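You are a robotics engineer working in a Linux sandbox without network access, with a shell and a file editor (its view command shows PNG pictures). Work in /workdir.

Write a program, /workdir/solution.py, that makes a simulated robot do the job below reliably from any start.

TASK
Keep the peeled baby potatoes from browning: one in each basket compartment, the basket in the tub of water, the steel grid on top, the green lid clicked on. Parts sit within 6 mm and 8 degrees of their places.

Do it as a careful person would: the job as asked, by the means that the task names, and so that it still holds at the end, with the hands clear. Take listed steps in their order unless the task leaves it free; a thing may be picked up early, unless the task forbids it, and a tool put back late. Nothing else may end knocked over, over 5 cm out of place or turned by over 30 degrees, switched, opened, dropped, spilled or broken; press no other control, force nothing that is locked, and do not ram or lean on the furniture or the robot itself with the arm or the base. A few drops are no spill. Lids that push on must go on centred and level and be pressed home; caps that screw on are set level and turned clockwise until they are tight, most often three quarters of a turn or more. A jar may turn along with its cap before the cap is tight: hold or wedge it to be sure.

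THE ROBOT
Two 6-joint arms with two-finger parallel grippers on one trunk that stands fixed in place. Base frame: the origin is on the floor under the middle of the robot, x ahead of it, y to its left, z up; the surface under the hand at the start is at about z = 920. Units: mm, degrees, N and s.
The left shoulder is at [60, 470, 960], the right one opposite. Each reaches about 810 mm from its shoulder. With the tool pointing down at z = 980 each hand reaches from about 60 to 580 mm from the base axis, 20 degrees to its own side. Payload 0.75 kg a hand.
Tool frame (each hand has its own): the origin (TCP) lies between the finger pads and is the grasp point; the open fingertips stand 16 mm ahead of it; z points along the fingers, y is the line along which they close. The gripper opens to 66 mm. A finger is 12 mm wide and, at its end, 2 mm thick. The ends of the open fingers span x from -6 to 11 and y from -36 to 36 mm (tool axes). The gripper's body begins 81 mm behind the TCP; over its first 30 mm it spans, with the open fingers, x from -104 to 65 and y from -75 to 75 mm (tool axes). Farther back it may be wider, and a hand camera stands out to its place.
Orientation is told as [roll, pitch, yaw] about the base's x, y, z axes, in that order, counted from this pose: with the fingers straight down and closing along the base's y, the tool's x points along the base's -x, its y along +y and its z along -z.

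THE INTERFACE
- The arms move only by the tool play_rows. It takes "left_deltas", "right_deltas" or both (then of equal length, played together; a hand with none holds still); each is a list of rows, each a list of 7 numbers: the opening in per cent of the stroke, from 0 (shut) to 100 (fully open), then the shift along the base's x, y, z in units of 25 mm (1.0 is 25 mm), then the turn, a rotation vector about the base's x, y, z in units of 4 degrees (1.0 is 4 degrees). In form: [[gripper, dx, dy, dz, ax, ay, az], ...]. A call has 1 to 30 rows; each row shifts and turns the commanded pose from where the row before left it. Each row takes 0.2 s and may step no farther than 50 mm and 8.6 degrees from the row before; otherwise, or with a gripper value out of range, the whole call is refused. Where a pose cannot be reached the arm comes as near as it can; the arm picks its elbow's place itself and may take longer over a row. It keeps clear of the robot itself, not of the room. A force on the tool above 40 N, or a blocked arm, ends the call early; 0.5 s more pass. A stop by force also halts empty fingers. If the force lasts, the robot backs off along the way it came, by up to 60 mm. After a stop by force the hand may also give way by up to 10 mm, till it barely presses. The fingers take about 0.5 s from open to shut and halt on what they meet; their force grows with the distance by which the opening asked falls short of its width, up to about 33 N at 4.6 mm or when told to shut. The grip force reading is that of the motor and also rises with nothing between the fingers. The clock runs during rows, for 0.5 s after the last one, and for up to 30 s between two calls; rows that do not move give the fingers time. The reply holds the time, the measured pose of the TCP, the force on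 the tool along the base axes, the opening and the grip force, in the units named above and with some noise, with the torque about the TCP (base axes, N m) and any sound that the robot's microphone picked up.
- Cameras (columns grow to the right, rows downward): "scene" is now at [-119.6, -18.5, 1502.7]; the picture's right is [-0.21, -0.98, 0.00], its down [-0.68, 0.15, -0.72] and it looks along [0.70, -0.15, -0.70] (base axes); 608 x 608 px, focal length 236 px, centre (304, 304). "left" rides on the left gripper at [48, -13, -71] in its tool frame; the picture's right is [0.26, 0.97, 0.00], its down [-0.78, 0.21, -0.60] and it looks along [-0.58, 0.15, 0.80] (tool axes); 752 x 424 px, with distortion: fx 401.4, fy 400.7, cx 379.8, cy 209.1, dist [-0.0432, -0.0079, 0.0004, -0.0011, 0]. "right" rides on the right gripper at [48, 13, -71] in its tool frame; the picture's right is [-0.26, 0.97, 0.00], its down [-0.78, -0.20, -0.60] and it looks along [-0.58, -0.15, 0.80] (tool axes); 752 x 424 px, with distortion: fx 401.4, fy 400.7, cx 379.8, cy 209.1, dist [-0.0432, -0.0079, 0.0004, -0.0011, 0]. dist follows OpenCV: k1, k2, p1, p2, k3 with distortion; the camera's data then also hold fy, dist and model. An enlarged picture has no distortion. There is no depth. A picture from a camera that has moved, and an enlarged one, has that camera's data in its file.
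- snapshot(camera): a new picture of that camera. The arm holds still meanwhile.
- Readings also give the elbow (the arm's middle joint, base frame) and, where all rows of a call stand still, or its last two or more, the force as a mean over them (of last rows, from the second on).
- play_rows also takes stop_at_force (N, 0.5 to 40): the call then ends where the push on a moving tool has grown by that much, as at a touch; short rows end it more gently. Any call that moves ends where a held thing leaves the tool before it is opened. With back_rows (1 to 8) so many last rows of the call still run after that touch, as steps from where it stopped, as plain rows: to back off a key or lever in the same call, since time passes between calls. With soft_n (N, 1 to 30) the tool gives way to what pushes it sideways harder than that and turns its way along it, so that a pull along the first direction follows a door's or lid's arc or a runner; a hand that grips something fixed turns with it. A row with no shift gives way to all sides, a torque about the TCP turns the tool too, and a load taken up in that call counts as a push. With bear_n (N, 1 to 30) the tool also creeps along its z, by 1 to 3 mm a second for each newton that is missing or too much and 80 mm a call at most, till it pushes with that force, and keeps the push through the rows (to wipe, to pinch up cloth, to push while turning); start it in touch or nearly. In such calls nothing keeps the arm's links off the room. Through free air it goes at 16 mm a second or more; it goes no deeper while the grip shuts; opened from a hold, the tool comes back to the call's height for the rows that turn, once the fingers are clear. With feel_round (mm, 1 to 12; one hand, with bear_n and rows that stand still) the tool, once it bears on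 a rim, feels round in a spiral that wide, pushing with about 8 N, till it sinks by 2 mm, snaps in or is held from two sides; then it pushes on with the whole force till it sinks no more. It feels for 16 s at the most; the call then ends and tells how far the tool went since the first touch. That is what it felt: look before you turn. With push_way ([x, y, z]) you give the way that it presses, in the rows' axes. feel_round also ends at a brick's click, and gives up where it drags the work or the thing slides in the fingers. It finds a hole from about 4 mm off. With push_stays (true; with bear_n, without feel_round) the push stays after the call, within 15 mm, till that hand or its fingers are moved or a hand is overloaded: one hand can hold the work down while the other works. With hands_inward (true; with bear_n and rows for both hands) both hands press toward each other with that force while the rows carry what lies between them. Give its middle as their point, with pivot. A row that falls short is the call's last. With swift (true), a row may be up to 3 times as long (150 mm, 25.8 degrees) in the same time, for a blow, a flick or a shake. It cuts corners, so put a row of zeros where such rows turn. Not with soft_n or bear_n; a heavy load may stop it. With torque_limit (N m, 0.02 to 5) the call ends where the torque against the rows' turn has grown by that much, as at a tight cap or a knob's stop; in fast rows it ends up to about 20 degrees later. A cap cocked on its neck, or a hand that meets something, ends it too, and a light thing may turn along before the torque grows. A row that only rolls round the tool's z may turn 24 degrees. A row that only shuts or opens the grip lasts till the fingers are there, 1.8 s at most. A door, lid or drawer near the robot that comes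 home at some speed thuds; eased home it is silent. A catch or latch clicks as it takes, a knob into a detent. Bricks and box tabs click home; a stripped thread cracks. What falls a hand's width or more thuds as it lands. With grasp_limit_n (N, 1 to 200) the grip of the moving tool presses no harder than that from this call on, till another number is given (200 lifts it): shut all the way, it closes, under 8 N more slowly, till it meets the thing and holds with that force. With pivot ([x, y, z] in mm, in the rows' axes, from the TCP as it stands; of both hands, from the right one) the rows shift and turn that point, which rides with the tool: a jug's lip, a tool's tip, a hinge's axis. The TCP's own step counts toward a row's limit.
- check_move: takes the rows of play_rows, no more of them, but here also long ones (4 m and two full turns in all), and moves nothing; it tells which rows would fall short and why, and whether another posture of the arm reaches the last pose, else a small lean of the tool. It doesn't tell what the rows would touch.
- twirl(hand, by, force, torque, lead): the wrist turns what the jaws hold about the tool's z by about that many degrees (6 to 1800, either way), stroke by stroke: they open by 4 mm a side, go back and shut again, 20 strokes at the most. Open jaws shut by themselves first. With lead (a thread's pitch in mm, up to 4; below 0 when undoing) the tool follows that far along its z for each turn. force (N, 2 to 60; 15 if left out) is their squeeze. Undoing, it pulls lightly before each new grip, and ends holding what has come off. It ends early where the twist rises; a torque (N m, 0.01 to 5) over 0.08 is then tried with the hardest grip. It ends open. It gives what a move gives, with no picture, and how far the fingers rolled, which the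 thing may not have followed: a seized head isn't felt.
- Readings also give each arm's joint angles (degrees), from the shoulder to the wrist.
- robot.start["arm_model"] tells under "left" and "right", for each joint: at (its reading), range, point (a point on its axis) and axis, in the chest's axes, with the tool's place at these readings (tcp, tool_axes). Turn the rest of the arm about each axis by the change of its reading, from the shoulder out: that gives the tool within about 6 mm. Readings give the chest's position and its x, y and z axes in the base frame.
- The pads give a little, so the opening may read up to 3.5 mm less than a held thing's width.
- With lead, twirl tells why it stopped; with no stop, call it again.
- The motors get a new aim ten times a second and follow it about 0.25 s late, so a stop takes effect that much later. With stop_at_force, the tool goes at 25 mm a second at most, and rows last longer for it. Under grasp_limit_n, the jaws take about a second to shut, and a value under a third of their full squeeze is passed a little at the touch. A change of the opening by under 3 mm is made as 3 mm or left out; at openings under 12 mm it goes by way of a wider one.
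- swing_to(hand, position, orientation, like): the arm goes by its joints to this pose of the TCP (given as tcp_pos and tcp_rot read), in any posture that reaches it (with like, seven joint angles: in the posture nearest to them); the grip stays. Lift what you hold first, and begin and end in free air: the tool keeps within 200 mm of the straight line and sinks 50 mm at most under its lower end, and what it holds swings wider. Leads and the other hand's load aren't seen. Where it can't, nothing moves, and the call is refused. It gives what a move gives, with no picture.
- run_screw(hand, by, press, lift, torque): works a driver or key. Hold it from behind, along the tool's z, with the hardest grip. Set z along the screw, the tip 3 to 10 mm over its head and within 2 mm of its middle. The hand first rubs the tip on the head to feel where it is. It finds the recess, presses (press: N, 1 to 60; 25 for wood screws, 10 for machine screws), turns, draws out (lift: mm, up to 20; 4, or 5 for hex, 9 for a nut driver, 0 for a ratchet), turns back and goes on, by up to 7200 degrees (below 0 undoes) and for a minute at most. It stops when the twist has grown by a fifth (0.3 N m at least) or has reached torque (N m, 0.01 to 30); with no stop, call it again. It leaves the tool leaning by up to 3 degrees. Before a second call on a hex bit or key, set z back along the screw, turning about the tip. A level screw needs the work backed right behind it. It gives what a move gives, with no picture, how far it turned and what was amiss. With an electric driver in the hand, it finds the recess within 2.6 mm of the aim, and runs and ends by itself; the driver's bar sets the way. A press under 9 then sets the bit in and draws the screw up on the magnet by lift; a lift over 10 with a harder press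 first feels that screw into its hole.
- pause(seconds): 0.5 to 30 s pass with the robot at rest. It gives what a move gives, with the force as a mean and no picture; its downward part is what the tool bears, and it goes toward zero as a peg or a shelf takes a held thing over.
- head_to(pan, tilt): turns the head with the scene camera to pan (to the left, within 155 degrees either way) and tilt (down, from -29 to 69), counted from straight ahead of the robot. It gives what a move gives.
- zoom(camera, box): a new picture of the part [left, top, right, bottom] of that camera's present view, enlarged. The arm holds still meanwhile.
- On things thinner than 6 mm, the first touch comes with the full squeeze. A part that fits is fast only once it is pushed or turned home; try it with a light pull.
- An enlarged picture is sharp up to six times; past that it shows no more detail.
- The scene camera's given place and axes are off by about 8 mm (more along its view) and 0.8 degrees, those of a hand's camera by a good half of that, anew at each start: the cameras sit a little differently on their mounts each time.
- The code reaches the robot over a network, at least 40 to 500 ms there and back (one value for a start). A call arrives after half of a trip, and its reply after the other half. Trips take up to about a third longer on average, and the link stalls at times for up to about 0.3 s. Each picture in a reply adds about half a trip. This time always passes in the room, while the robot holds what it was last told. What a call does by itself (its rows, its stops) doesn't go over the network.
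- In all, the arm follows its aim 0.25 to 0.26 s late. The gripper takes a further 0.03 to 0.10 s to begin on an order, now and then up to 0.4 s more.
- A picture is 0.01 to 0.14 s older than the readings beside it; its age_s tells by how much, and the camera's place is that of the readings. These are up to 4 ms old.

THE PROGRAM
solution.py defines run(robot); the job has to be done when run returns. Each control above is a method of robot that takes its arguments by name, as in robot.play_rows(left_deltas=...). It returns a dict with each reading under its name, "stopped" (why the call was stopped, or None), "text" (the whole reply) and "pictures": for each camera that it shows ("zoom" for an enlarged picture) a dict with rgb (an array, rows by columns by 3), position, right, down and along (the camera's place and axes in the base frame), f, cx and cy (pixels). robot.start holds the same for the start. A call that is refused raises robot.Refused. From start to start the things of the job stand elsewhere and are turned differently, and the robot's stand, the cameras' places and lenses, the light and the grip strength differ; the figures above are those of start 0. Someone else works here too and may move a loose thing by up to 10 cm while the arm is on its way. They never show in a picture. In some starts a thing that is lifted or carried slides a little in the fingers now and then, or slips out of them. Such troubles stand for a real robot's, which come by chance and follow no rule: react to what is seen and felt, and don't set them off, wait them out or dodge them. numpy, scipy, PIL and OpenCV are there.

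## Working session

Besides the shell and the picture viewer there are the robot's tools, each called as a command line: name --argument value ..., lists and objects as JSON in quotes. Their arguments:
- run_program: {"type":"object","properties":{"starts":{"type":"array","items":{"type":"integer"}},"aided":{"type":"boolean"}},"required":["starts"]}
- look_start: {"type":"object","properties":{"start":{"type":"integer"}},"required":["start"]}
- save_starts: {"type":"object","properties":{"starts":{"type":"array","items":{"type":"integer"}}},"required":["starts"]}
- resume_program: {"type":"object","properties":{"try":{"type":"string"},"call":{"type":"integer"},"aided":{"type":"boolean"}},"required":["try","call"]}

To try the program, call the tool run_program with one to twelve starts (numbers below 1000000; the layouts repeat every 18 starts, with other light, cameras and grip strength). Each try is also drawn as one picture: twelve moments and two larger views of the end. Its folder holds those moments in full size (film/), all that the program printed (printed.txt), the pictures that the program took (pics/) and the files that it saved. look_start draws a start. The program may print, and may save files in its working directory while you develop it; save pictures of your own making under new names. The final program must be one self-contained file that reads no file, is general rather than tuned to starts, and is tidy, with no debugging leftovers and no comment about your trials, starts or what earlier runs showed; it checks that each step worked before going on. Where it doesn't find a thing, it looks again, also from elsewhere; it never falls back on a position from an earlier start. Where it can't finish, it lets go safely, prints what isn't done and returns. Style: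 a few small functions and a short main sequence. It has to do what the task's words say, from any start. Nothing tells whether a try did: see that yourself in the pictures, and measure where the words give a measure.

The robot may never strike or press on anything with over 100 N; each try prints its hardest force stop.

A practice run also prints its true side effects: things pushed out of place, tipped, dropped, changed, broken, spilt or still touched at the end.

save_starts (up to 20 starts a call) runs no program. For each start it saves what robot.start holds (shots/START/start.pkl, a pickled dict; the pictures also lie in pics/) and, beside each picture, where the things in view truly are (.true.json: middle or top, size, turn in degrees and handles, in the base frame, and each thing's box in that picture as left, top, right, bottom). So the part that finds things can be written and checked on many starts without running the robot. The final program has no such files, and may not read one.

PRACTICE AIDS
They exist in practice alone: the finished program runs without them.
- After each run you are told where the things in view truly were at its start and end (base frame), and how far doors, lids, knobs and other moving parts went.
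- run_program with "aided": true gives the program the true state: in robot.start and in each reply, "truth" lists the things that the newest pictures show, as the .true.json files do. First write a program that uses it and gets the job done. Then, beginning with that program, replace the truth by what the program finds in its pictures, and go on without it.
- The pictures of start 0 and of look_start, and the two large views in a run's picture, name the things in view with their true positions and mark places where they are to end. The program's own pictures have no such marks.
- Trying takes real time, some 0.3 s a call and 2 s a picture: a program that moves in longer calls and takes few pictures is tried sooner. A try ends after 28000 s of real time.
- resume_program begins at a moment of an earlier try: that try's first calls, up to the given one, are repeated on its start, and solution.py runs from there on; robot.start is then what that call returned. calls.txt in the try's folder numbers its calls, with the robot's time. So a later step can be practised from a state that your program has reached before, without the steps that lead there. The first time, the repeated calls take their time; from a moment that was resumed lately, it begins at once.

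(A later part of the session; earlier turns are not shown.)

run_program --starts '[1,4,15,17,12,23,26,29,38,45,50,67]' --aided true

```text
start 1: the program crashed; ended at 65 s after 29 calls; force stops 0; side effects: none; picture: runs/006_start1/film.png
truly, at the start (base frame, mm): soaking basket middle [455.0, 115.0, 963.0], turned -90.0 degrees; baby potato middle [296.0, 148.0, 945.0], turned -96.0 degrees; baby potato middle [278.0, -283.0, 936.0], turned -90.0 degrees; baby potato middle [326.0, -13.0, 945.0], turned -175.0 degrees; steel sinker grid middle [478.0, -50.0, 934.0], turned -95.0 degrees; soaking tub lid middle [407.0, -460.0, 938.0], turned -106.0 degrees; glass soaking tub middle [395.0, -240.0, 970.0], turned -90.0 degrees; cloth drawer middle [459.0, -500.0, 781.0], slid to 0.0 (shut 0.0, open 350.0)
truly, at the end (base frame, mm): soaking basket middle [455.0, 115.0, 963.0], turned -90.0 degrees; baby potato middle [296.0, 148.0, 945.0], turned -96.0 degrees; baby potato middle [278.0, -283.0, 936.0], turned -90.0 degrees; baby potato middle [326.0, -13.0, 945.0], turned -175.0 degrees; baby potato middle [529.0, -241.0, 936.0], turned -79.0 degrees; steel sinker grid middle [478.0, -50.0, 934.0], turned -95.0 degrees; soaking tub lid middle [407.0, -460.0, 938.0], turned -106.0 degrees; cloth drawer middle [459.0, -500.0, 781.0], slid to 0.0 (shut 0.0, open 350.0); glass soaking tub middle [395.0, -240.0, 970.0], turned -90.0 degrees; peeled potato middle [690.0, -781.0, 982.0], turned -71.0 degrees
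truly, parts that move: cloth drawer slides from 0 (shut) to 350 (open) mm: 0 at the start, 0 to 0 on the way, 0 at the end
left [ 300.  517. 1160.] [ 11.1 -18.7  89.9   0.  108.8  11.1] [-1.3 -0.4 -1.3  0.   0.3  0. ] None
right [ 300. -517. 1160.] [-11.1 -18.7  89.9   0.  108.8 -11.1] [-2.7  1.1 -2.8  0.3  0.4 -0.2] None
(608, 608, 3)
left [ 498.7  228.4 1113.7] [-28.4  34.   28.7  -1.3 112.4 103. ] [-1.7 -0.2 -1.7 -0.1  1.1 -0.2] None
left [ 350.5  168.6 1116.8] [-46.1  13.8  60.8   0.  105.4  -4.1] [ 2.3 -2.4 -9.   0.7  0.7 -0.2] None
left [ 371.    37.8 1119.4] [ -55.6   32.9   30.7    3.6  101.7 -102.5] [ 1.3  0.9 -4.   1.3  0.2 -0. ] None
left [ 491.5  110.2 1153. ] [ -35.2   30.8   31.6  -13.    90.3 -156.5] [  6.6  -1.6 -16.4   2.1   2.   -0.1] None
left [ 491.6   70.7 1157.1] [ -33.2   28.7   41.   -30.3   76.6 -138. ] [  3.3  -2.5 -27.2   2.7   2.7   0. ] None
left [ 298.3  -22.6 1124.3] [ -65.1   24.7   46.3    2.6   84.2 -145.9] [  0.1  -6.5 -14.6   2.6   0.8  -0.3] None
left [ 300.  517. 1160.] [ 11.1 -18.7  89.9   0.  108.8  11.1] [ 5.4  0.5 -1.5 -0.1 -0.1 -0. ] None
right [ 421.5 -334.4 1110.1] [ 21.4   2.8  77.1  -1.7  95.4 109.6] [-2.5 -1.6 -2.4 -0.9  1.2  0. ] None
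right [ 281.  -430.6 1107.9] [ 10.1 -24.7 105.    0.   99.7   8.5] [ 2.9 -0.1 -0.8  0.2  0.  -0.3] None
right [ 348.6 -586.8 1099.6] [ -24.9  -14.7   98.7    4.5   87.  -116.4] [-3.2  2.1 -3.5  1.3  1.4 -0. ] None
Traceback (most recent call last):
  File "solution.py", line 183, in run
    b.look('right',(T['lid']+T['tub'])/2,320,-20,25,180,'R')
    ~~~~~~^^^^^^^^^^^^^^^^^^^^^^^^^^^^^^^^^^^^^^^^^^^^^^^^^^
  File "solution.py", line 165, in look
    s.swing(h,T); s.note(s.r.snapshot(camera=h),tag); return
    ~~~~~~~^^^^^
  File "solution.py", line 151, in swing
    r=s.note(s.r.play_rows(**{h+'_deltas':rows[:30]}),'go'); rows=rows[30:]
             ~~~~~~~~~~~~~^^^^^^^^^^^^^^^^^^^^^^^^^^^
Refused: row 1 steps farther than a row can; nothing moved

start 4: the program ran to its end; ended at 66 s after 34 calls; force stops 0; side effects: none; picture: runs/006_start4/film.png
truly, at the start (base frame, mm): soaking basket middle [557.0, 339.0, 963.0], turned -101.0 degrees; baby potato middle [368.0, 330.0, 939.0], turned -90.0 degrees; baby potato middle [413.0, 250.0, 945.0], turned 8.0 degrees; baby potato middle [416.0, 174.0, 945.0], turned -179.0 degrees; baby potato middle [541.0, -183.0, 936.0], turned -39.0 degrees; steel sinker grid middle [563.0, 140.0, 934.0], turned -83.0 degrees; soaking tub lid middle [512.0, -370.0, 938.0], turned 19.0 degrees; glass soaking tub middle [495.0, -40.0, 970.0], turned -90.0 degrees; narrow prep board middle [414.0, 212.0, 924.0], turned -89.0 degrees
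truly, at the end (base frame, mm): soaking basket middle [557.0, 339.0, 963.0], turned -101.0 degrees; baby potato middle [368.0, 330.0, 939.0], turned -90.0 degrees; baby potato middle [413.0, 250.0, 945.0], turned 8.0 degrees; baby potato middle [416.0, 174.0, 945.0], turned -179.0 degrees; baby potato middle [541.0, -183.0, 936.0], turned -39.0 degrees; steel sinker grid middle [563.0, 140.0, 934.0], turned -83.0 degrees; soaking tub lid middle [512.0, -370.0, 938.0], turned 19.0 degrees; glass soaking tub middle [495.0, -40.0, 970.0], turned -90.0 degrees; measuring jug middle [730.0, 100.0, 992.0], turned -90.0 degrees; narrow prep board middle [414.0, 212.0, 924.0], turned -89.0 degrees
truly, parts that move: cloth drawer slides from 0 (shut) to 350 (open) mm: 0 at the start, 0 to 0 on the way, 0 at the end
left [ 300.  517. 1160.] [ 11.1 -18.7  89.9   0.  108.8  11.1] [ 1.9  1.6 -1.1  0.2  0.5 -0.2] None
right [ 300. -517. 1160.] [-11.1 -18.7  89.9   0.  108.8 -11.1] [ 1.2 -1.4  1.5  1.   0.5 -0.2] None
(608, 608, 3)
left [ 544.1  459.8 1113.7] [ -0.7  26.9  41.   -1.3 107.2 103.6] [-0.1 -0.  -3.9 -0.6  1.   0.2] None
left [ 439.5  338.9 1116.8] [-19.    9.9  66.4   0.  103.8  -4.3] [ 4.4 -1.7 -8.6  0.9  1.  -0.1] None
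left [ 517.6  232.  1119.4] [ -28.9   26.3   42.2    3.6   96.9 -103.2] [ 0.5  0.2 -2.7  1.3  1.4 -0.1] None
left [ 591.7  351.4 1153. ] [  -7.8   24.2   42.8  -13.1   85.9 -155.3] [  5.2  -0.5 -16.1   0.5   2.8  -0.6] None
left [ 568.7  284.4 1157.1] [  -9.3   16.    61.1  -32.2   70.9 -132.7] [  6.7  -0.5 -17.1   0.9   2.8  -0.2] None
left [ 462.6  145.4 1110. ] [ -39.3   32.    33.6    1.1  104.5 -145.6] [-0.9 -2.5 -4.8  0.9  1.6 -0.1] None
left [ 300.  517. 1160.] [ 11.1 -18.7  89.9   0.  108.8  11.1] [ 2.1  0.5  2.   0.4  0.4 -0.1] None
right [ 502.7 -243.9 1110.1] [ 27.6  31.4  34.2  -1.4 109.6 104.6] [-0.9 -2.8 -1.6 -0.7  0.   0.1] None
right [ 382.7 -364.8 1107.9] [18.1 -3.2 84.6  0.  98.6  5.6] [ 2.6 -0.1 -2.3  0.6  1.1 -0.1] None
right [ 478.4 -505.5 1099.6] [  -6.4    5.9   75.6    3.2   89.  -108.7] [-3.4 -0.5 -0.6  0.4  2.3 -0.2] None
right [ 535.2 -235.7 1183.4] [  29.8   22.5   39.1   -9.3   89.7 -163.4] [-1.2 -1.  -2.2 -1.4  1.4 -0.7] None
right [ 483.2  -75.  1179.6] [  48.7   21.5   48.3  -18.    68.8 -155.8] [  2.7   1.4 -11.5  -2.6   1.8  -0.7] None
right [ 475.9  -71.9 1216.6] [  51.    16.3   54.2  -24.8   59.9 -151.2] [  3.3   3.6 -14.3  -2.2   1.9  -0.7] None

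start 15: the program ran to its end; ended at 66 s after 34 calls; force stops 0; side effects: none; picture: runs/006_start15/film.png
truly, at the start (base frame, mm): soaking basket middle [455.0, 215.0, 963.0], turned -90.0 degrees; baby potato middle [343.0, 264.0, 945.0], turned 0.0 degrees; baby potato middle [321.0, 168.0, 945.0], turned 7.0 degrees; baby potato middle [277.0, 82.0, 940.0], turned -138.0 degrees; baby potato middle [345.0, -12.0, 945.0], turned -107.0 degrees; steel sinker grid middle [455.0, 42.0, 934.0], turned -90.0 degrees; soaking tub lid middle [395.0, -396.0, 938.0], turned 92.0 degrees; glass soaking tub middle [395.0, -140.0, 970.0], turned -90.0 degrees; narrow prep board middle [322.0, 130.0, 924.0], turned -90.0 degrees; measuring jug middle [630.0, 0.0, 992.0], turned -90.0 degrees
truly, at the end (base frame, mm): soaking basket middle [455.0, 215.0, 963.0], turned -90.0 degrees; baby potato middle [343.0, 264.0, 945.0], turned 0.0 degrees; baby potato middle [321.0, 168.0, 945.0], turned 7.0 degrees; baby potato middle [277.0, 82.0, 940.0], turned -138.0 degrees; baby potato middle [345.0, -12.0, 945.0], turned -107.0 degrees; steel sinker grid middle [455.0, 42.0, 934.0], turned -90.0 degrees; soaking tub lid middle [395.0, -396.0, 938.0], turned 92.0 degrees; glass soaking tub middle [395.0, -140.0, 970.0], turned -90.0 degrees; measuring jug middle [630.0, 0.0, 992.0], turned -90.0 degrees; narrow prep board middle [322.0, 130.0, 924.0], turned -90.0 degrees
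truly, parts that move: cloth drawer slides from 0 (shut) to 350 (open) mm: 0 at the start, 0 to 0 on the way, 0 at the end
left [ 300.  517. 1160.] [ 11.1 -18.7  89.9   0.  108.8  11.1] [-1.6 -1.2 -1.4 -0.2  0.3  0.2] None
right [ 300. -517. 1160.] [-11.1 -18.7  89.9   0.  108.8 -11.1] [ 0.6 -1.4  1.6  0.6  0.7 -0.1] None
(608, 608, 3)
left [ 480.2  333.9 1113.7] [-17.3  15.   59.8  -1.4 100.4 105.2] [-1.1  1.3 -2.2 -0.3  1.2  0.4] None
left [ 343.3  251.4 1116.8] [-37.7   0.7  78.2   0.  101.1  -4.8] [ 2.3 -1.8 -5.9  0.4  0.7 -0.3] None
left [ 395.8  118.1 1119.7] [ -47.4   22.7   47.2    2.5  100.4 -103.9] [-0.2  0.5 -2.8  1.2  0.4  0.1] None
left [ 501.8  202.9 1150.4] [ -27.1   20.3   48.   -10.6   89.  -156.2] [  2.5  -1.4 -16.6   2.2   2.7  -0.1] None
left [ 475.8  169.3 1157.1] [ -24.3    9.9   69.9  -33.3   69.3 -130.2] [  3.7  -2.  -13.8   2.    2.1   0.1] None
left [ 333.5   37.8 1110. ] [ -58.1   29.6   37.8    1.1  102.7 -145.7] [-1.5 -1.8 -3.5  1.4  0.6 -0.2] None
left [ 300.  517. 1160.] [ 11.1 -18.7  89.9   0.  108.8  11.1] [ 3.6  0.4 -0.8 -0.1  0.1  0.3] None
right [ 385.7 -269.9 1110.1] [ 32.5   2.   78.1  -1.7  95.2 109.8] [-2.4 -2.6  0.4 -0.9 -0.1  0.1] None
right [ 265.7 -390.7 1107.9] [ 21.1 -25.5 105.6   0.   99.9   8.6] [ 1.3 -0.4  2.8  0.6  0.   0. ] None
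right [ 361.4 -531.5 1099.6] [ -14.5  -15.4   99.4    4.5   87.1 -116.8] [-3.9 -0.9  0.4  0.6  2.   0.3] None
right [ 446.4 -294.7 1180.3] [  27.7    0.1   70.1   -6.9   85.8 -164.4] [-0.9 -2.2 -1.7 -1.1  1.7 -0.5] None
right [ 383.2 -175.  1179.6] [  50.5   -9.2   88.5  -20.9   60.4 -150.3] [ 0.9  1.  -6.2 -1.8  1.7 -0.6] None
right [ 375.8 -171.9 1216.6] [  54.   -12.9   90.3  -29.3   55.2 -144.3] [ 1.7  1.3 -5.8 -1.9  1.3 -0.7] None

start 17: the program ran to its end; ended at 78 s after 34 calls; force stops 0; side effects: none; picture: runs/006_start17/film.png
truly, at the start (base frame, mm): soaking basket middle [471.0, 319.0, 963.0], turned -90.0 degrees; baby potato middle [314.0, 331.0, 945.0], turned -1.0 degrees; baby potato middle [320.0, 257.0, 945.0], turned 12.0 degrees; baby potato middle [282.0, 151.0, 938.0], turned -35.0 degrees; steel sinker grid middle [477.0, 154.0, 934.0], turned -87.0 degrees; soaking tub lid middle [421.0, -284.0, 938.0], turned -58.0 degrees; narrow prep board middle [324.0, 220.0, 924.0], turned -85.0 degrees; glass soaking tub middle [395.0, -40.0, 970.0], turned -90.0 degrees; measuring jug middle [630.0, 100.0, 992.0], turned -90.0 degrees; sponge middle [620.0, 320.0, 936.0]; peeled potato middle [690.0, -581.0, 982.0], turned -71.0 degrees; cloth drawer middle [459.0, -300.0, 781.0], slid to 0.0 (shut 0.0, open 350.0)
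truly, at the end (base frame, mm): soaking basket middle [471.0, 319.0, 963.0], turned -90.0 degrees; baby potato middle [314.0, 331.0, 945.0], turned -1.0 degrees; baby potato middle [320.0, 257.0, 945.0], turned 12.0 degrees; baby potato middle [515.0, -47.0, 936.0], turned 111.0 degrees; baby potato middle [282.0, 151.0, 938.0], turned -35.0 degrees; steel sinker grid middle [477.0, 154.0, 934.0], turned -87.0 degrees; soaking tub lid middle [421.0, -284.0, 938.0], turned -58.0 degrees; glass soaking tub middle [395.0, -40.0, 970.0], turned -90.0 degrees; measuring jug middle [630.0, 100.0, 992.0], turned -90.0 degrees; narrow prep board middle [324.0, 220.0, 924.0], turned -85.0 degrees; sponge middle [620.0, 320.0, 936.0]
truly, parts that move: cloth drawer slides from 0 (shut) to 350 (open) mm: 0 at the start, 0 to 0 on the way, 0 at the end
left [ 300.  517. 1160.] [ 11.1 -18.7  89.9   0.  108.8  11.1] [ 1.4  0.9  0.8 -0.8  0.4 -0.1] None
right [ 300. -517. 1160.] [-11.1 -18.7  89.9   0.  108.8 -11.1] [-0.6 -0.6 -1.1  0.2  0.3 -0. ] None
(608, 608, 3)
left [ 469.5  440.5 1113.7] [ -3.4   8.   69.7  -1.5  97.5 106.5] [-2.5  3.  -1.1 -0.3  2.1  0.5] None
left [ 354.1  330.  1116.8] [-25.5  -5.6  85.5   0.  100.1  -5.3] [ 2.4 -0.2 -3.  -0.5  0.7  0.1] None
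left [ 434.5  211.4 1119.7] [ -35.8   14.5   59.9    2.7   96.  -105.1] [-3.3  2.8 -2.4  1.   0.1 -0. ] None
left [ 519.3  317.5 1150.4] [ -13.9   12.    60.4  -10.8   85.  -155. ] [  3.7   0.4 -14.5   2.1   2.2   0.3] None
left [ 486.3  280.6 1157.1] [ -10.8    0.7   81.8  -34.8   68.2 -126.8] [ 3.2  0.2 -9.5  1.5  1.5  0.2] None
left [ 370.2  121.6 1093.8] [ -48.3   24.6   48.8    0.   106.6 -146.2] [-2.2 -0.4 -1.8  1.2 -0.  -0.3] None
left [ 300.  517. 1160.] [ 11.1 -18.7  89.9   0.  108.8  11.1] [ 1.  -1.   1.5 -0.8  0.1 -0.1] None
right [ 379.8 -164.5 1110.1] [ 44.4  15.   60.6  -1.5  99.7 106.8] [-3.  -2.3 -3.9 -1.5  0.8  0.1] None
right [ 294.7 -311.9 1107.9] [ 34.  -13.9  95.8   0.   98.1   6.7] [ 0.6  0.7 -0.9 -0.2  0.4 -0.1] None
right [ 423.1 -423.6 1099.6] [   5.2   -4.6   88.3    3.7   87.  -111.9] [-3.2  0.4 -3.3  0.4  1.3 -0.1] None
right [ 463.3 -179.  1180.3] [  38.7   17.5   46.1   -7.2   92.4 -164.6] [-1.   0.8 -3.1 -0.7  1.7 -0. ] None
right [ 387.9  -76.3 1179.6] [  56.9    5.5   71.3  -19.6   62.3 -152.6] [  1.7   3.4 -13.1  -2.    2.   -0.1] None
right [ 384.7  -78.4 1216.6] [  58.9    1.3   74.6  -27.3   55.5 -147.1] [  2.9   2.5 -13.4  -2.    2.   -0.2] None

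start 12: the program ran to its end; ended at 66 s after 34 calls; force stops 0; side effects: none; picture: runs/006_start12/film.png
truly, at the start (base frame, mm): soaking basket middle [562.0, 258.0, 963.0], turned -85.0 degrees; baby potato middle [377.0, 270.0, 939.0], turned -54.0 degrees; baby potato middle [369.0, 201.0, 936.0], turned 104.0 degrees; baby potato middle [426.0, 143.0, 945.0], turned 179.0 degrees; baby potato middle [437.0, 43.0, 945.0], turned 91.0 degrees; steel sinker grid middle [550.0, 85.0, 934.0], turned -88.0 degrees; soaking tub lid middle [531.0, -403.0, 938.0], turned -171.0 degrees; glass soaking tub middle [495.0, -90.0, 970.0], turned -90.0 degrees; narrow prep board middle [426.0, 181.0, 924.0], turned -91.0 degrees
truly, at the end (base frame, mm): soaking basket middle [562.0, 258.0, 963.0], turned -85.0 degrees; baby potato middle [377.0, 270.0, 939.0], turned -54.0 degrees; baby potato middle [369.0, 201.0, 936.0], turned 104.0 degrees; baby potato middle [426.0, 143.0, 945.0], turned 179.0 degrees; baby potato middle [437.0, 43.0, 945.0], turned 91.0 degrees; steel sinker grid middle [550.0, 85.0, 934.0], turned -88.0 degrees; soaking tub lid middle [531.0, -403.0, 938.0], turned -171.0 degrees; glass soaking tub middle [495.0, -90.0, 970.0], turned -90.0 degrees; measuring jug middle [730.0, 50.0, 992.0], turned -90.0 degrees; narrow prep board middle [426.0, 181.0, 924.0], turned -91.0 degrees
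truly, parts that move: cloth drawer slides from 0 (shut) to 350 (open) mm: 0 at the start, 0 to 0 on the way, 0 at the end
left [ 300.  517. 1160.] [ 11.1 -18.7  89.9   0.  108.8  11.1] [ 2.2 -1.   0.7  0.5  0.2 -0. ] None
right [ 300. -517. 1160.] [-11.1 -18.7  89.9   0.  108.8 -11.1] [-0.7 -4.4  4.6  0.8  0.8 -0.3] None
(608, 608, 3)
left [ 554.4  384.5 1109.3] [ -8.8  26.3  43.5  -2.5 100.5 103.4] [-3.3  1.2 -3.8 -0.6  1.   0.4] None
left [ 445.7  274.6 1116.8] [-26.9  17.2  55.8   0.  107.   -4. ] [ 4.  -2.4 -9.   1.   0.6 -0.2] None
left [ 495.3  162.9 1117.8] [ -37.    25.7   44.6    4.8   90.3 -103.3] [-0.4  0.3 -4.6  1.6  1.4  0.2] None
left [ 585.9  276.7 1154.2] [ -14.6   24.1   44.7  -16.    79.9 -153.3] [  4.9  -1.6 -15.9   0.9   3.1  -0.4] None
left [ 569.6  215.2 1157.1] [ -16.5   23.1   50.2  -31.1   73.7 -135.6] [  5.8   1.9 -16.8   1.4   2.8   0.1] None
left [ 443.1  101.7 1116.1] [ -44.5   31.2   34.5    1.6   99.4 -145.5] [-0.6 -0.6 -6.3  1.   1.5 -0.2] None
left [ 300.  517. 1160.] [ 11.1 -18.7  89.9   0.  108.8  11.1] [ 3.1 -0.8 -0.4  0.6 -0.1  0. ] None
right [ 516.4 -278.7 1111.1] [ 23.8  24.4  46.2  -2.7  99.7 105. ] [-0.5 -1.8 -0.7 -0.8  0.3  0.2] None
right [ 402.5 -387.9 1107.9] [13.5 -0.7 81.7  0.  99.   5.4] [ 2.5 -0.7 -0.9  0.6  0.8 -0.2] None
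right [ 487.2 -535.6 1099.6] [ -10.2    8.4   72.3    3.1   89.8 -108. ] [-2.5  0.3  0.2  0.5  2.4 -0.1] None
right [ 542.1 -279.6 1183.4] [  25.1   18.8   45.1   -9.3   87.4 -163.1] [-2.  -0.5 -2.7 -1.2  1.5 -0.5] None
right [ 481.1 -124.2 1179.6] [  45.5   12.7   61.5  -18.9   64.7 -153.9] [ 2.6  2.5 -9.8 -2.3  1.8 -0.5] None
right [ 472.  -118.5 1216.6] [  48.3    8.2   65.7  -26.1   57.  -148.9] [  3.1   1.3 -10.7  -1.9   2.1  -0.8] None

start 23: the program ran to its end; ended at 62 s after 34 calls; force stops 0; side effects: none; picture: runs/006_start23/film.png
truly, at the start (base frame, mm): soaking basket middle [507.0, 364.0, 963.0], turned -96.0 degrees; baby potato middle [362.0, 247.0, 945.0], turned 0.0 degrees; baby potato middle [349.0, 353.0, 945.0], turned -29.0 degrees; baby potato middle [332.0, 27.0, 936.0], turned -88.0 degrees; baby potato middle [358.0, 140.0, 945.0], turned -19.0 degrees; steel sinker grid middle [513.0, 181.0, 934.0], turned 91.0 degrees; soaking tub lid middle [431.0, -234.0, 938.0], turned 139.0 degrees; narrow prep board middle [361.0, 268.0, 924.0], turned -91.0 degrees; glass soaking tub middle [445.0, 10.0, 970.0], turned -90.0 degrees
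truly, at the end (base frame, mm): soaking basket middle [507.0, 364.0, 963.0], turned -96.0 degrees; baby potato middle [362.0, 247.0, 945.0], turned 0.0 degrees; baby potato middle [349.0, 353.0, 945.0], turned -29.0 degrees; baby potato middle [332.0, 27.0, 936.0], turned -88.0 degrees; baby potato middle [358.0, 140.0, 945.0], turned -19.0 degrees; steel sinker grid middle [513.0, 181.0, 934.0], turned 91.0 degrees; soaking tub lid middle [431.0, -234.0, 938.0], turned 139.0 degrees; glass soaking tub middle [445.0, 10.0, 970.0], turned -90.0 degrees; narrow prep board middle [361.0, 268.0, 924.0], turned -91.0 degrees; measuring jug middle [680.0, 150.0, 992.0], turned -90.0 degrees
truly, parts that move: cloth drawer slides from 0 (shut) to 350 (open) mm: 0 at the start, 0 to 0 on the way, 0 at the end
left [ 300.  517. 1160.] [ 11.1 -18.7  89.9   0.  108.8  11.1] [ 3.1  0.9  2.3 -0.5  0.2  0. ] None
right [ 300. -517. 1160.] [-11.1 -18.7  89.9   0.  108.8 -11.1] [-2.2 -0.5 -0.8  0.1  0.2 -0. ] None
(608, 608, 3)
left [ 491.1  484.5 1113.7] [  2.6  12.6  63.3  -1.4  99.3 105.6] [-2.5  2.5 -3.  -0.5  2.1  0. ] None
left [ 389.6  361.  1116.8] [-18.3  -1.4  80.8   0.  100.7  -5. ] [ 3.6  2.2 -3.6 -0.5  0.9 -0.2] None
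left [ 483.5  252.9 1119.7] [ -28.2   19.8   51.9    2.6   98.7 -104.3] [-0.7  0.8 -2.   0.9  0.4  0.1] None
left [ 555.1  368.2 1150.4] [  -7.4   17.3   52.6  -10.7   87.4 -155.7] [  2.3   1.2 -13.2   1.4   2.4   0.2] None
left [ 517.9  317.6 1157.1] [  -5.9    3.8   78.   -34.3   68.4 -127.9] [ 1.8 -1.2 -9.4  1.5  1.9  0.5] None
left [ 440.2  182.3 1093.8] [ -37.1   27.8   43.5    0.   108.7 -146. ] [-2.4  0.3 -2.2  1.3  0.5 -0.1] None
left [ 300.  517. 1160.] [ 11.1 -18.7  89.9   0.  108.8  11.1] [ 2.7  0.8  2.5 -0.6  0.3  0.3] None
right [ 379.1 -118.7 1110.1] [ 48.3  23.5  47.5  -1.4 104.2 105.5] [-0.8  0.3 -5.9 -1.2  0.6  0.3] None
right [ 307.7 -273.3 1107.9] [38.5 -7.6 89.5  0.  98.2  6. ] [ 0.9  2.7 -2.8 -0.4  0.2 -0.2] None
right [ 445.8 -372.9 1099.6] [  12.4    1.5   81.2    3.4   87.9 -109.9] [-2.7  0.6 -3.7  0.2  1.4  0.2] None
right [ 475.6 -135.  1183.4] [  42.3   24.    36.7   -9.3   90.6 -163.6] [-2.2  0.6 -3.5 -1.   1.5  0.1] None
right [ 437.4  -26.1 1179.6] [  55.3   22.6   46.6  -17.9   69.4 -156. ] [ -0.6   5.6 -10.7  -1.9   1.9   0.1] None
right [ 433.8  -27.8 1216.6] [  57.    17.2   52.9  -24.6   60.3 -151.4] [  1.4   7.3 -15.7  -2.1   2.1   0.1] None

start 26: the program ran to its end; ended at 65 s after 34 calls; force stops 0; side effects: none; picture: runs/006_start26/film.png
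truly, at the start (base frame, mm): soaking basket middle [455.0, 315.0, 963.0], turned -90.0 degrees; baby potato middle [318.0, 340.0, 945.0], turned -4.0 degrees; baby potato middle [325.0, 281.0, 945.0], turned -13.0 degrees; baby potato middle [323.0, 190.0, 945.0], turned -178.0 degrees; baby potato middle [281.0, 122.0, 939.0], turned -105.0 degrees; steel sinker grid middle [480.0, 137.0, 934.0], turned -91.0 degrees; soaking tub lid middle [420.0, -309.0, 938.0], turned -105.0 degrees; narrow prep board middle [322.0, 228.0, 924.0], turned -88.0 degrees; glass soaking tub middle [395.0, -40.0, 970.0], turned -90.0 degrees; measuring jug middle [630.0, 100.0, 992.0], turned -90.0 degrees; sponge middle [620.0, 320.0, 936.0]
truly, at the end (base frame, mm): soaking basket middle [455.0, 315.0, 963.0], turned -90.0 degrees; baby potato middle [318.0, 340.0, 945.0], turned -4.0 degrees; baby potato middle [325.0, 281.0, 945.0], turned -13.0 degrees; baby potato middle [323.0, 190.0, 945.0], turned -178.0 degrees; baby potato middle [281.0, 122.0, 939.0], turned -105.0 degrees; steel sinker grid middle [480.0, 137.0, 934.0], turned -91.0 degrees; soaking tub lid middle [420.0, -309.0, 938.0], turned -105.0 degrees; glass soaking tub middle [395.0, -40.0, 970.0], turned -90.0 degrees; narrow prep board middle [322.0, 228.0, 924.0], turned -88.0 degrees; measuring jug middle [630.0, 100.0, 992.0], turned -90.0 degrees; sponge middle [620.0, 320.0, 936.0]
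truly, parts that move: cloth drawer slides from 0 (shut) to 350 (open) mm: 0 at the start, 0 to 0 on the way, 0 at the end
left [ 300.  517. 1160.] [ 11.1 -18.7  89.9   0.  108.8  11.1] [ 1.7  1.1  2.5 -0.9  0.7  0.2] None
right [ 300. -517. 1160.] [-11.1 -18.7  89.9   0.  108.8 -11.1] [ 2.  -2.5  5.   1.   0.5 -0.1] None
(608, 608, 3)
left [ 456.2  436.5 1113.7] [ -4.1   5.3  73.3  -1.5  96.7 107.1] [-3.3  2.  -1.8 -0.2  2.3  0.1] None
left [ 338.3  328.6 1116.8] [-26.9  -8.1  88.3   0.   99.9  -5.5] [ 1.8  1.3 -1.  -0.6  0.9  0. ] None
left [ 416.1  208.3 1119.7] [ -37.6   11.4   64.2    2.8   94.7 -105.7] [-1.5  4.1 -1.3  1.1  0.  -0.2] None
left [ 503.3  312.4 1150.4] [ -15.     8.9   64.7  -10.9   83.8 -154.5] [ 1.1  0.3 -7.9  1.8  1.8  0. ] None
left [ 481.   269.7 1157.1] [ -12.3    0.6   81.9  -34.9   68.2 -126.8] [ 2.5 -0.  -7.1  1.7  1.5  0.5] None
left [ 370.2  121.6 1093.8] [ -48.3   24.6   48.8    0.   106.6 -146.2] [-3.   1.4 -0.6  1.1  0.1 -0.1] None
left [ 300.  517. 1160.] [ 11.1 -18.7  89.9   0.  108.8  11.1] [ 1.4  0.7  3.2 -1.   0.2 -0.2] None
right [ 385.5 -187.4 1110.1] [ 41.7  12.3  64.4  -1.5  98.5 107.3] [ 0.5 -3.7  0.4 -0.9 -0.2 -0.1] None
right [ 292.3 -329.9 1107.9] [ 31.1 -16.1  97.8   0.   98.3   7. ] [ 1.3 -0.6  2.3  0.6  0.4 -0.2] None
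right [ 414.4 -448.5 1099.6] [   1.3   -6.7   90.6    3.9   86.8 -112.7] [-3.7 -1.5  2.3 -0.   2.3 -0.1] None
right [ 462.5 -192.6 1180.3] [  37.5   15.1   49.7   -7.1   91.1 -164.5] [-1.5  1.1  0.7 -1.4  1.2 -0.6] None
right [ 387.9  -76.3 1179.6] [  56.9    5.5   71.3  -19.6   62.3 -152.6] [  0.8   3.4 -10.2  -2.7   1.5  -0.8] None
right [ 384.7  -78.4 1216.6] [  58.9    1.3   74.6  -27.3   55.5 -147.1] [ 2.1  2.6 -9.2 -2.3  1.4 -0.8] None

start 29: the program ran to its end; ended at 69 s after 34 calls; force stops 0; side effects: none; picture: runs/006_start29/film.png
truly, at the start (base frame, mm): soaking basket middle [520.0, 127.0, 963.0], turned -92.0 degrees; baby potato middle [354.0, 164.0, 945.0], turned -156.0 degrees; baby potato middle [365.0, 77.0, 945.0], turned 42.0 degrees; baby potato middle [382.0, 2.0, 945.0], turned 78.0 degrees; baby potato middle [335.0, -85.0, 945.0], turned -28.0 degrees; steel sinker grid middle [505.0, -58.0, 934.0], turned -90.0 degrees; soaking tub lid middle [421.0, -482.0, 938.0], turned -3.0 degrees; glass soaking tub middle [445.0, -240.0, 970.0], turned -90.0 degrees; narrow prep board middle [358.0, 33.0, 924.0], turned -88.0 degrees
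truly, at the end (base frame, mm): soaking basket middle [520.0, 127.0, 963.0], turned -92.0 degrees; baby potato middle [354.0, 164.0, 945.0], turned -156.0 degrees; baby potato middle [365.0, 77.0, 945.0], turned 42.0 degrees; baby potato middle [382.0, 2.0, 945.0], turned 78.0 degrees; baby potato middle [335.0, -85.0, 945.0], turned -28.0 degrees; steel sinker grid middle [505.0, -58.0, 934.0], turned -90.0 degrees; soaking tub lid middle [421.0, -482.0, 938.0], turned -3.0 degrees; glass soaking tub middle [445.0, -240.0, 970.0], turned -90.0 degrees; measuring jug middle [680.0, -100.0, 992.0], turned -90.0 degrees; narrow prep board middle [358.0, 33.0, 924.0], turned -88.0 degrees
truly, parts that move: cloth drawer slides from 0 (shut) to 350 (open) mm: 0 at the start, 0 to 0 on the way, 0 at the end
left [ 300.  517. 1160.] [ 11.1 -18.7  89.9   0.  108.8  11.1] [-1.1 -1.  -2.  -0.1  0.3  0.2] None
right [ 300. -517. 1160.] [-11.1 -18.7  89.9   0.  108.8 -11.1] [ 3.7 -1.3  1.1  0.4  0.3 -0.1] None
(608, 608, 3)
left [ 532.7  259.2 1103.8] [-22.6  25.1  47.3  -3.6  93.  103.4] [-0.5  1.9 -3.9  0.1  1.7 -0.3] None
left [ 411.   170.8 1116.8] [-40.4  25.4  42.8   0.  111.8  -3.7] [  3.   -1.4 -12.6   0.8   1.   -0.3] None
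left [ 421.8   58.6 1115.1] [ -50.8   24.5   48.4    6.    82.8 -103.6] [  1.5  -2.  -13.5   2.1   0.9   0.2] None
left [ 538.5  153.4 1153.9] [ -27.1   23.4   48.   -19.3   73.4 -150.8] [  4.4  -0.5 -19.3   2.2   2.1  -0.1] None
left [ 530.5   91.4 1153.5] [ -28.4   29.8   42.5  -35.2   71.6 -134.3] [ 2.1  0.1 -8.2  1.3  1.1  0.2] None
left [ 343.1  -11.4 1126.4] [ -60.7   22.9   50.4    3.2   76.9 -146.2] [  0.7  -4.6 -18.2   2.4   1.1   0. ] None
left [ 300.  517. 1160.] [ 11.1 -18.7  89.9   0.  108.8  11.1] [ 2.   0.6 -1.2 -0.2  0.1  0. ] None
right [ 443.3 -357.6 1110.1] [ 17.2   5.5  73.6  -1.6  96.1 108.8] [-1.2 -3.4 -1.2 -0.8  0.7 -0. ] None
right [ 297.1 -444.8 1107.9] [  6.1 -22.1 103.    0.   99.1   8. ] [ 1.6 -0.1 -0.1  0.4  0.1 -0.1] None
right [ 354.8 -605.  1099.6] [ -27.2  -12.4   96.5    4.3   86.8 -115.2] [-2.   1.2 -1.   1.1  1.6  0.1] None
right [ 475.8 -399.9 1180.3] [  12.8   -0.4   70.7   -6.9   85.6 -164.4] [ 0.1  0.4 -3.1 -0.5  1.8 -0.2] None
right [ 425.2 -271.2 1179.6] [  37.3  -13.2   92.6  -21.2   60.5 -149.9] [ 2.8  1.4 -6.2 -1.1  2.1 -0.6] None
right [ 412.  -257.7 1216.6] [  42.7  -17.1   94.2  -29.9   55.8 -143.6] [ 4.1  1.2 -7.8 -1.3  2.2 -0.8] None

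start 38: the program ran to its end; ended at 76 s after 34 calls; force stops 0; side effects: none; picture: runs/006_start38/film.png
truly, at the start (base frame, mm): soaking basket middle [496.0, 252.0, 963.0], turned 94.0 degrees; baby potato middle [372.0, 292.0, 945.0], turned -6.0 degrees; baby potato middle [321.0, 228.0, 936.0], turned 50.0 degrees; baby potato middle [372.0, 142.0, 945.0], turned 180.0 degrees; baby potato middle [347.0, 45.0, 945.0], turned 113.0 degrees; steel sinker grid middle [490.0, 87.0, 934.0], turned -87.0 degrees; soaking tub lid middle [465.0, -354.0, 938.0], turned 35.0 degrees; glass soaking tub middle [445.0, -90.0, 970.0], turned -90.0 degrees; narrow prep board middle [372.0, 180.0, 924.0], turned -90.0 degrees
truly, at the end (base frame, mm): soaking basket middle [496.0, 252.0, 963.0], turned 94.0 degrees; baby potato middle [372.0, 292.0, 945.0], turned -6.0 degrees; baby potato middle [321.0, 228.0, 936.0], turned 50.0 degrees; baby potato middle [372.0, 142.0, 945.0], turned 180.0 degrees; baby potato middle [347.0, 45.0, 945.0], turned 113.0 degrees; steel sinker grid middle [490.0, 87.0, 934.0], turned -87.0 degrees; soaking tub lid middle [465.0, -354.0, 938.0], turned 35.0 degrees; glass soaking tub middle [445.0, -90.0, 970.0], turned -90.0 degrees; measuring jug middle [680.0, 50.0, 992.0], turned -90.0 degrees; narrow prep board middle [372.0, 180.0, 924.0], turned -90.0 degrees
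truly, parts that move: cloth drawer slides from 0 (shut) to 350 (open) mm: 0 at the start, 0 to 0 on the way, 0 at the end
left [ 300.  517. 1160.] [ 11.1 -18.7  89.9   0.  108.8  11.1] [ 1.8  1.8  1.8 -1.   0.7  0.3] None
right [ 300. -517. 1160.] [-11.1 -18.7  89.9   0.  108.8 -11.1] [ 1.7 -1.5  3.4  1.   0.7  0.3] None
(608, 608, 3)
left [ 508.1  372.9 1113.7] [-11.7  19.2  53.4  -1.3 102.5 104.6] [-1.4  3.7 -0.2  0.3  2.2  0.4] None
left [ 381.   276.  1116.8] [-31.1   4.2  73.8   0.  101.9  -4.6] [ 1.4  1.2 -3.1 -0.2  1.3 -0. ] None
left [ 447.7  149.2 1119.7] [ -40.6   28.3   37.9    2.5  104.1 -103.2] [-0.1  2.5 -0.1  0.5 -0.3  0.1] None
left [ 543.8  245.1 1150.4] [ -21.    25.9   38.9  -10.5   92.4 -157. ] [-0.4  0.4 -6.1  2.   1.2  0.3] None
left [ 509.4  212.2 1157.1] [ -18.5   10.9   68.5  -33.1   69.5 -130.6] [  2.9  -0.5 -10.5   1.9   1.6   0.5] None
left [ 398.5   90.4 1110. ] [ -48.7   28.5   39.6    1.1  101.9 -145.7] [-1.6  1.5  0.7  1.2 -0.3  0.2] None
left [ 300.  517. 1160.] [ 11.1 -18.7  89.9   0.  108.8  11.1] [ 2.7  1.5  2.7 -1.   0.3  0.3] None
right [ 448.  -228.7 1110.1] [ 32.5  18.6  55.2  -1.4 101.5 106.2] [-2.6 -2.4 -0.3 -1.   0.2  0.4] None
right [ 335.6 -356.7 1107.9] [ 22.3 -11.1  93.    0.   98.    6.4] [ 0.6 -0.5  0.7  0.5  0.9 -0.1] None
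right [ 439.8 -491.3 1099.6] [  -5.1   -1.9   85.2    3.6   87.3 -111. ] [-3.4  0.2  0.7  0.3  2.4 -0.2] None
right [ 506.8 -247.8 1180.3] [  29.3   18.    45.3   -7.2   92.6 -164.7] [-0.9 -0.2 -0.8 -1.4  1.3 -0.3] None
right [ 433.2 -125.  1179.6] [  49.5    4.7   72.4  -19.6   62.1 -152.4] [ 2.5  2.4 -9.  -2.4  1.9 -0.6] None
right [ 425.9 -121.9 1216.6] [  52.2    0.6   75.5  -27.4   55.4 -147. ] [ 3.   3.  -8.9 -2.1  1.8 -0.9] None

start 45: the program ran to its end; ended at 79 s after 34 calls; force stops 0; side effects: none; picture: runs/006_start45/film.png
truly, at the start (base frame, mm): soaking basket middle [497.0, 265.0, 963.0], turned -88.0 degrees; baby potato middle [332.0, 291.0, 941.0], turned -14.0 degrees; baby potato middle [347.0, 202.0, 945.0], turned -146.0 degrees; baby potato middle [323.0, 133.0, 938.0], turned -27.0 degrees; baby potato middle [366.0, 50.0, 945.0], turned -53.0 degrees; steel sinker grid middle [496.0, 82.0, 934.0], turned -91.0 degrees; soaking tub lid middle [462.0, -385.0, 938.0], turned -39.0 degrees; glass soaking tub middle [445.0, -90.0, 970.0], turned -90.0 degrees; narrow prep board middle [372.0, 180.0, 924.0], turned -90.0 degrees
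truly, at the end (base frame, mm): soaking basket middle [497.0, 265.0, 963.0], turned -88.0 degrees; baby potato middle [332.0, 291.0, 941.0], turned -14.0 degrees; baby potato middle [347.0, 202.0, 945.0], turned -146.0 degrees; baby potato middle [323.0, 133.0, 938.0], turned -27.0 degrees; baby potato middle [366.0, 50.0, 945.0], turned -53.0 degrees; steel sinker grid middle [496.0, 82.0, 934.0], turned -91.0 degrees; soaking tub lid middle [462.0, -385.0, 938.0], turned -39.0 degrees; glass soaking tub middle [445.0, -90.0, 970.0], turned -90.0 degrees; measuring jug middle [680.0, 50.0, 992.0], turned -90.0 degrees; narrow prep board middle [372.0, 180.0, 924.0], turned -90.0 degrees
truly, parts that move: cloth drawer slides from 0 (shut) to 350 (open) mm: 0 at the start, 0 to 0 on the way, 0 at the end
left [ 300.  517. 1160.] [ 11.1 -18.7  89.9   0.  108.8  11.1] [ 1.2  2.3  2.9 -1.2  0.7  0. ] None
right [ 300. -517. 1160.] [-11.1 -18.7  89.9   0.  108.8 -11.1] [ 1.4 -2.5  4.4  0.9  0.7 -0.2] None
(608, 608, 3)
left [ 506.   386.2 1113.7] [-10.1  18.   55.3  -1.3 101.8 104.7] [-0.7  2.   0.1  0.   2.2  0.2] None
left [ 381.5  286.1 1116.8] [-29.8   3.2  75.1   0.  101.7  -4.6] [ 3.1  0.8 -2.3 -0.3  1.2  0. ] None
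left [ 451.3  161.  1119.7] [ -39.3   26.6   40.8    2.5  102.9 -103.4] [-0.1  2.9 -1.2  0.9 -0.1  0. ] None
left [ 545.   259.3 1150.4] [ -19.5   24.2   41.7  -10.5   91.3 -156.8] [  3.8   0.8 -14.7   2.1   2.3   0.4] None
left [ 512.5  216.4 1157.1] [ -17.9   11.    68.3  -33.1   69.5 -130.7] [  4.   -0.1 -10.4   2.    1.6   0.6] None
left [ 398.5   90.4 1110. ] [ -48.7   28.5   39.6    1.1  101.9 -145.7] [-2.5 -0.3 -1.6  1.4  0.  -0.1] None
left [ 300.  517. 1160.] [ 11.1 -18.7  89.9   0.  108.8  11.1] [ 2.2  1.7  3.3 -0.9  0.1  0.4] None
right [ 453.8 -258.9 1110.1] [ 28.8  16.1  59.   -1.5 100.2 106.6] [-3.4 -3.3  0.5 -0.9  0.1  0.1] None
right [ 332.8 -378.6 1107.9] [ 18.5 -13.   94.9   0.   98.1   6.6] [ 1.6 -0.1  1.8  0.7  0.7 -0. ] None
right [ 427.2 -520.2 1099.6] [  -9.8   -3.7   87.4    3.7   87.1 -111.6] [-4.2 -0.9  1.5  0.4  2.2  0.3] None
right [ 504.6 -264.7 1180.3] [  27.7   15.4   49.4   -7.1   91.2 -164.6] [-1.5 -1.6  0.8 -1.4  1.6 -0.5] None
right [ 433.2 -125.  1179.6] [  49.5    4.7   72.4  -19.6   62.1 -152.4] [ 3.9 -0.5 -7.5 -2.3  1.7 -0.7] None
right [ 425.9 -121.9 1216.6] [  52.2    0.6   75.5  -27.4   55.4 -147. ] [ 3.6  0.7 -6.5 -2.3  1.7 -0.8] None

start 50: the program ran to its end; ended at 65 s after 34 calls; force stops 0; side effects: none; picture: runs/006_start50/film.png
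truly, at the start (base frame, mm): soaking basket middle [567.0, 322.0, 963.0], turned -89.0 degrees; baby potato middle [445.0, 364.0, 945.0], turned 82.0 degrees; baby potato middle [440.0, 249.0, 945.0], turned -176.0 degrees; baby potato middle [422.0, 192.0, 945.0], turned 180.0 degrees; baby potato middle [428.0, 85.0, 945.0], turned -72.0 degrees; steel sinker grid middle [585.0, 154.0, 934.0], turned -91.0 degrees; soaking tub lid middle [461.0, -268.0, 938.0], turned -135.0 degrees; narrow prep board middle [422.0, 230.0, 924.0], turned -90.0 degrees; glass soaking tub middle [495.0, -40.0, 970.0], turned -90.0 degrees
truly, at the end (base frame, mm): soaking basket middle [567.0, 322.0, 963.0], turned -89.0 degrees; baby potato middle [445.0, 364.0, 945.0], turned 82.0 degrees; baby potato middle [440.0, 249.0, 945.0], turned -176.0 degrees; baby potato middle [422.0, 192.0, 945.0], turned 180.0 degrees; baby potato middle [428.0, 85.0, 945.0], turned -72.0 degrees; steel sinker grid middle [585.0, 154.0, 934.0], turned -91.0 degrees; soaking tub lid middle [461.0, -268.0, 938.0], turned -135.0 degrees; glass soaking tub middle [495.0, -40.0, 970.0], turned -90.0 degrees; measuring jug middle [730.0, 100.0, 992.0], turned -90.0 degrees; narrow prep board middle [422.0, 230.0, 924.0], turned -90.0 degrees
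truly, parts that move: cloth drawer slides from 0 (shut) to 350 (open) mm: 0 at the start, 0 to 0 on the way, 0 at the end
left [ 300.  517. 1160.] [ 11.1 -18.7  89.9   0.  108.8  11.1] [ 1.4  0.6  2.6 -0.8  0.4  0.1] None
right [ 300. -517. 1160.] [-11.1 -18.7  89.9   0.  108.8 -11.1] [ 1.2 -1.9  3.6  1.   0.7  0.3] None
(608, 608, 3)
left [ 557.3  443.1 1113.7] [ -2.6  32.5  31.3  -1.3 111.3 103.1] [ 1.   2.  -2.5 -0.3  1.9  0.2] None
left [ 449.6  325.  1116.8] [-20.4  13.1  61.8   0.  105.1  -4.1] [ 2.8  1.1 -5.8 -0.2  1.3  0.1] None
left [ 524.8  216.  1119.4] [ -30.    31.6   33.1    3.6  100.7 -102.6] [-1.8  2.4 -3.6  0.8  0.7 -0.1] None
left [ 602.   333.5 1153. ] [  -9.5   29.5   33.9  -13.    89.4 -156.3] [ 1.5  2.  -5.8  1.5  1.4  0.3] None
left [ 584.3  283.  1157.1] [  -9.3   19.7   55.6  -31.6   72.2 -134.2] [  4.4   0.4 -15.    1.7   2.1   0.8] None
left [ 462.6  145.4 1110. ] [ -39.3   32.    33.6    1.1  104.5 -145.6] [-1.  -0.2 -2.5  1.1  0.5 -0.1] None
left [ 300.  517. 1160.] [ 11.1 -18.7  89.9   0.  108.8  11.1] [ 2.4  0.9  1.4 -0.8  0.1  0.2] None
right [ 420.9 -148.1 1110.1] [ 42.3  26.3  42.8  -1.4 106.  105.1] [-2.  -2.5  1.9 -0.9 -0.4  0.4] None
right [ 334.4 -294.8 1107.9] [32.6 -5.9 87.6  0.  98.3  5.8] [-1.  -0.7  0.6  0.4  1.1  0.2] None
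right [ 461.9 -407.6 1099.6] [   7.2    3.2   79.     3.3   88.3 -109.4] [-2.6 -2.   2.6 -0.1  2.1  0.3] None
right [ 512.9 -181.  1183.4] [  36.    25.3   34.5   -9.3   91.5 -163.7] [-2.2 -0.2 -1.4 -1.5  1.4 -0.5] None
right [ 483.2  -75.  1179.6] [  48.7   21.5   48.3  -18.    68.8 -155.8] [  2.1   4.1 -14.   -2.5   1.8  -0.4] None
right [ 475.9  -71.9 1216.6] [  51.    16.3   54.2  -24.8   59.9 -151.2] [  4.2   3.8 -13.4  -2.4   1.9  -0.9] None

start 67: the program ran to its end; ended at 83 s after 34 calls; force stops 0; side effects: none; picture: runs/006_start67/film.png
truly, at the start (base frame, mm): soaking basket middle [503.0, 267.0, 963.0], turned -92.0 degrees; baby potato middle [357.0, 310.0, 945.0], turned -5.0 degrees; baby potato middle [358.0, 236.0, 945.0], turned 8.0 degrees; baby potato middle [360.0, 160.0, 945.0], turned -179.0 degrees; baby potato middle [360.0, 88.0, 945.0], turned -11.0 degrees; steel sinker grid middle [510.0, 97.0, 934.0], turned -87.0 degrees; soaking tub lid middle [460.0, -424.0, 938.0], turned -41.0 degrees; narrow prep board middle [359.0, 198.0, 924.0], turned -89.0 degrees; glass soaking tub middle [445.0, -90.0, 970.0], turned -90.0 degrees
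truly, at the end (base frame, mm): soaking basket middle [503.0, 267.0, 963.0], turned -92.0 degrees; baby potato middle [357.0, 310.0, 945.0], turned -5.0 degrees; baby potato middle [358.0, 236.0, 945.0], turned 8.0 degrees; baby potato middle [360.0, 160.0, 945.0], turned -179.0 degrees; baby potato middle [360.0, 88.0, 945.0], turned -11.0 degrees; steel sinker grid middle [510.0, 97.0, 934.0], turned -87.0 degrees; soaking tub lid middle [460.0, -424.0, 938.0], turned -41.0 degrees; glass soaking tub middle [445.0, -90.0, 970.0], turned -90.0 degrees; measuring jug middle [680.0, 50.0, 992.0], turned -90.0 degrees; narrow prep board middle [359.0, 198.0, 924.0], turned -89.0 degrees
truly, parts that move: cloth drawer slides from 0 (shut) to 350 (open) mm: 0 at the start, 0 to 0 on the way, 0 at the end
left [ 300.  517. 1160.] [ 11.1 -18.7  89.9   0.  108.8  11.1] [ 0.6  1.3  3.6 -1.   0.5  0. ] None
right [ 300. -517. 1160.] [-11.1 -18.7  89.9   0.  108.8 -11.1] [ 2.3 -2.5  3.3  0.9  0.7 -0.1] None
(608, 608, 3)
left [ 511.   388.3 1113.7] [ -9.7  19.2  53.5  -1.3 102.5 104.6] [-1.3  1.8 -2.6  0.1  2.2  0.2] None
left [ 387.3  287.  1116.8] [-29.2   4.2  73.9   0.  101.9  -4.6] [ 1.9  0.3 -4.2 -0.2  1.2 -0.1] None
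left [ 458.2  162.6 1119.7] [ -38.6   28.3   38.     2.5  104.  -103.2] [-1.3  3.8 -1.9  1.  -0.   0. ] None
left [ 551.   261.7 1150.4] [ -19.1   25.8   39.   -10.5   92.3 -157. ] [ 1.7  1.1 -6.   1.7  1.3  0.1] None
left [ 521.4  225.3 1157.1] [ -16.7   11.8   67.2  -32.9   69.7 -131. ] [ 3.8  0.  -9.5  1.6  1.5  0.4] None
left [ 398.5   90.4 1110. ] [ -48.7   28.5   39.6    1.1  101.9 -145.7] [-2.7  2.3 -2.7  1.3  0.  -0. ] None
left [ 300.  517. 1160.] [ 11.1 -18.7  89.9   0.  108.8  11.1] [ 0.5  2.2  3.1 -0.9  0.1  0.3] None
right [ 463.7 -297.6 1110.1] [ 23.8  14.2  61.7  -1.5  99.3 106.9] [-3.4 -1.9  0.6 -0.9  0.1 -0.2] None
right [ 331.9 -405.5 1107.9] [ 13.3 -14.5  96.4   0.   98.1   6.8] [-0.4 -1.5  2.3  0.4  0.6  0. ] None
right [ 412.7 -555.4 1099.6] [ -15.7   -5.2   89.     3.8   86.9 -112.1] [-2.1 -1.6  1.3  0.5  2.3  0.1] None
right [ 502.6 -286.  1180.3] [  25.5   12.6   53.5   -7.1   89.9 -164.5] [ 0.4 -0.3  0.4 -1.   1.5 -0.5] None
right [ 433.2 -125.  1179.6] [  49.5    4.7   72.4  -19.6   62.1 -152.4] [  2.2   1.3 -10.7  -2.4   1.7  -0.6] None
right [ 425.9 -121.9 1216.6] [  52.2    0.6   75.5  -27.4   55.4 -147. ] [ 5.2  1.8 -8.9 -2.3  1.7 -0.9] None
```

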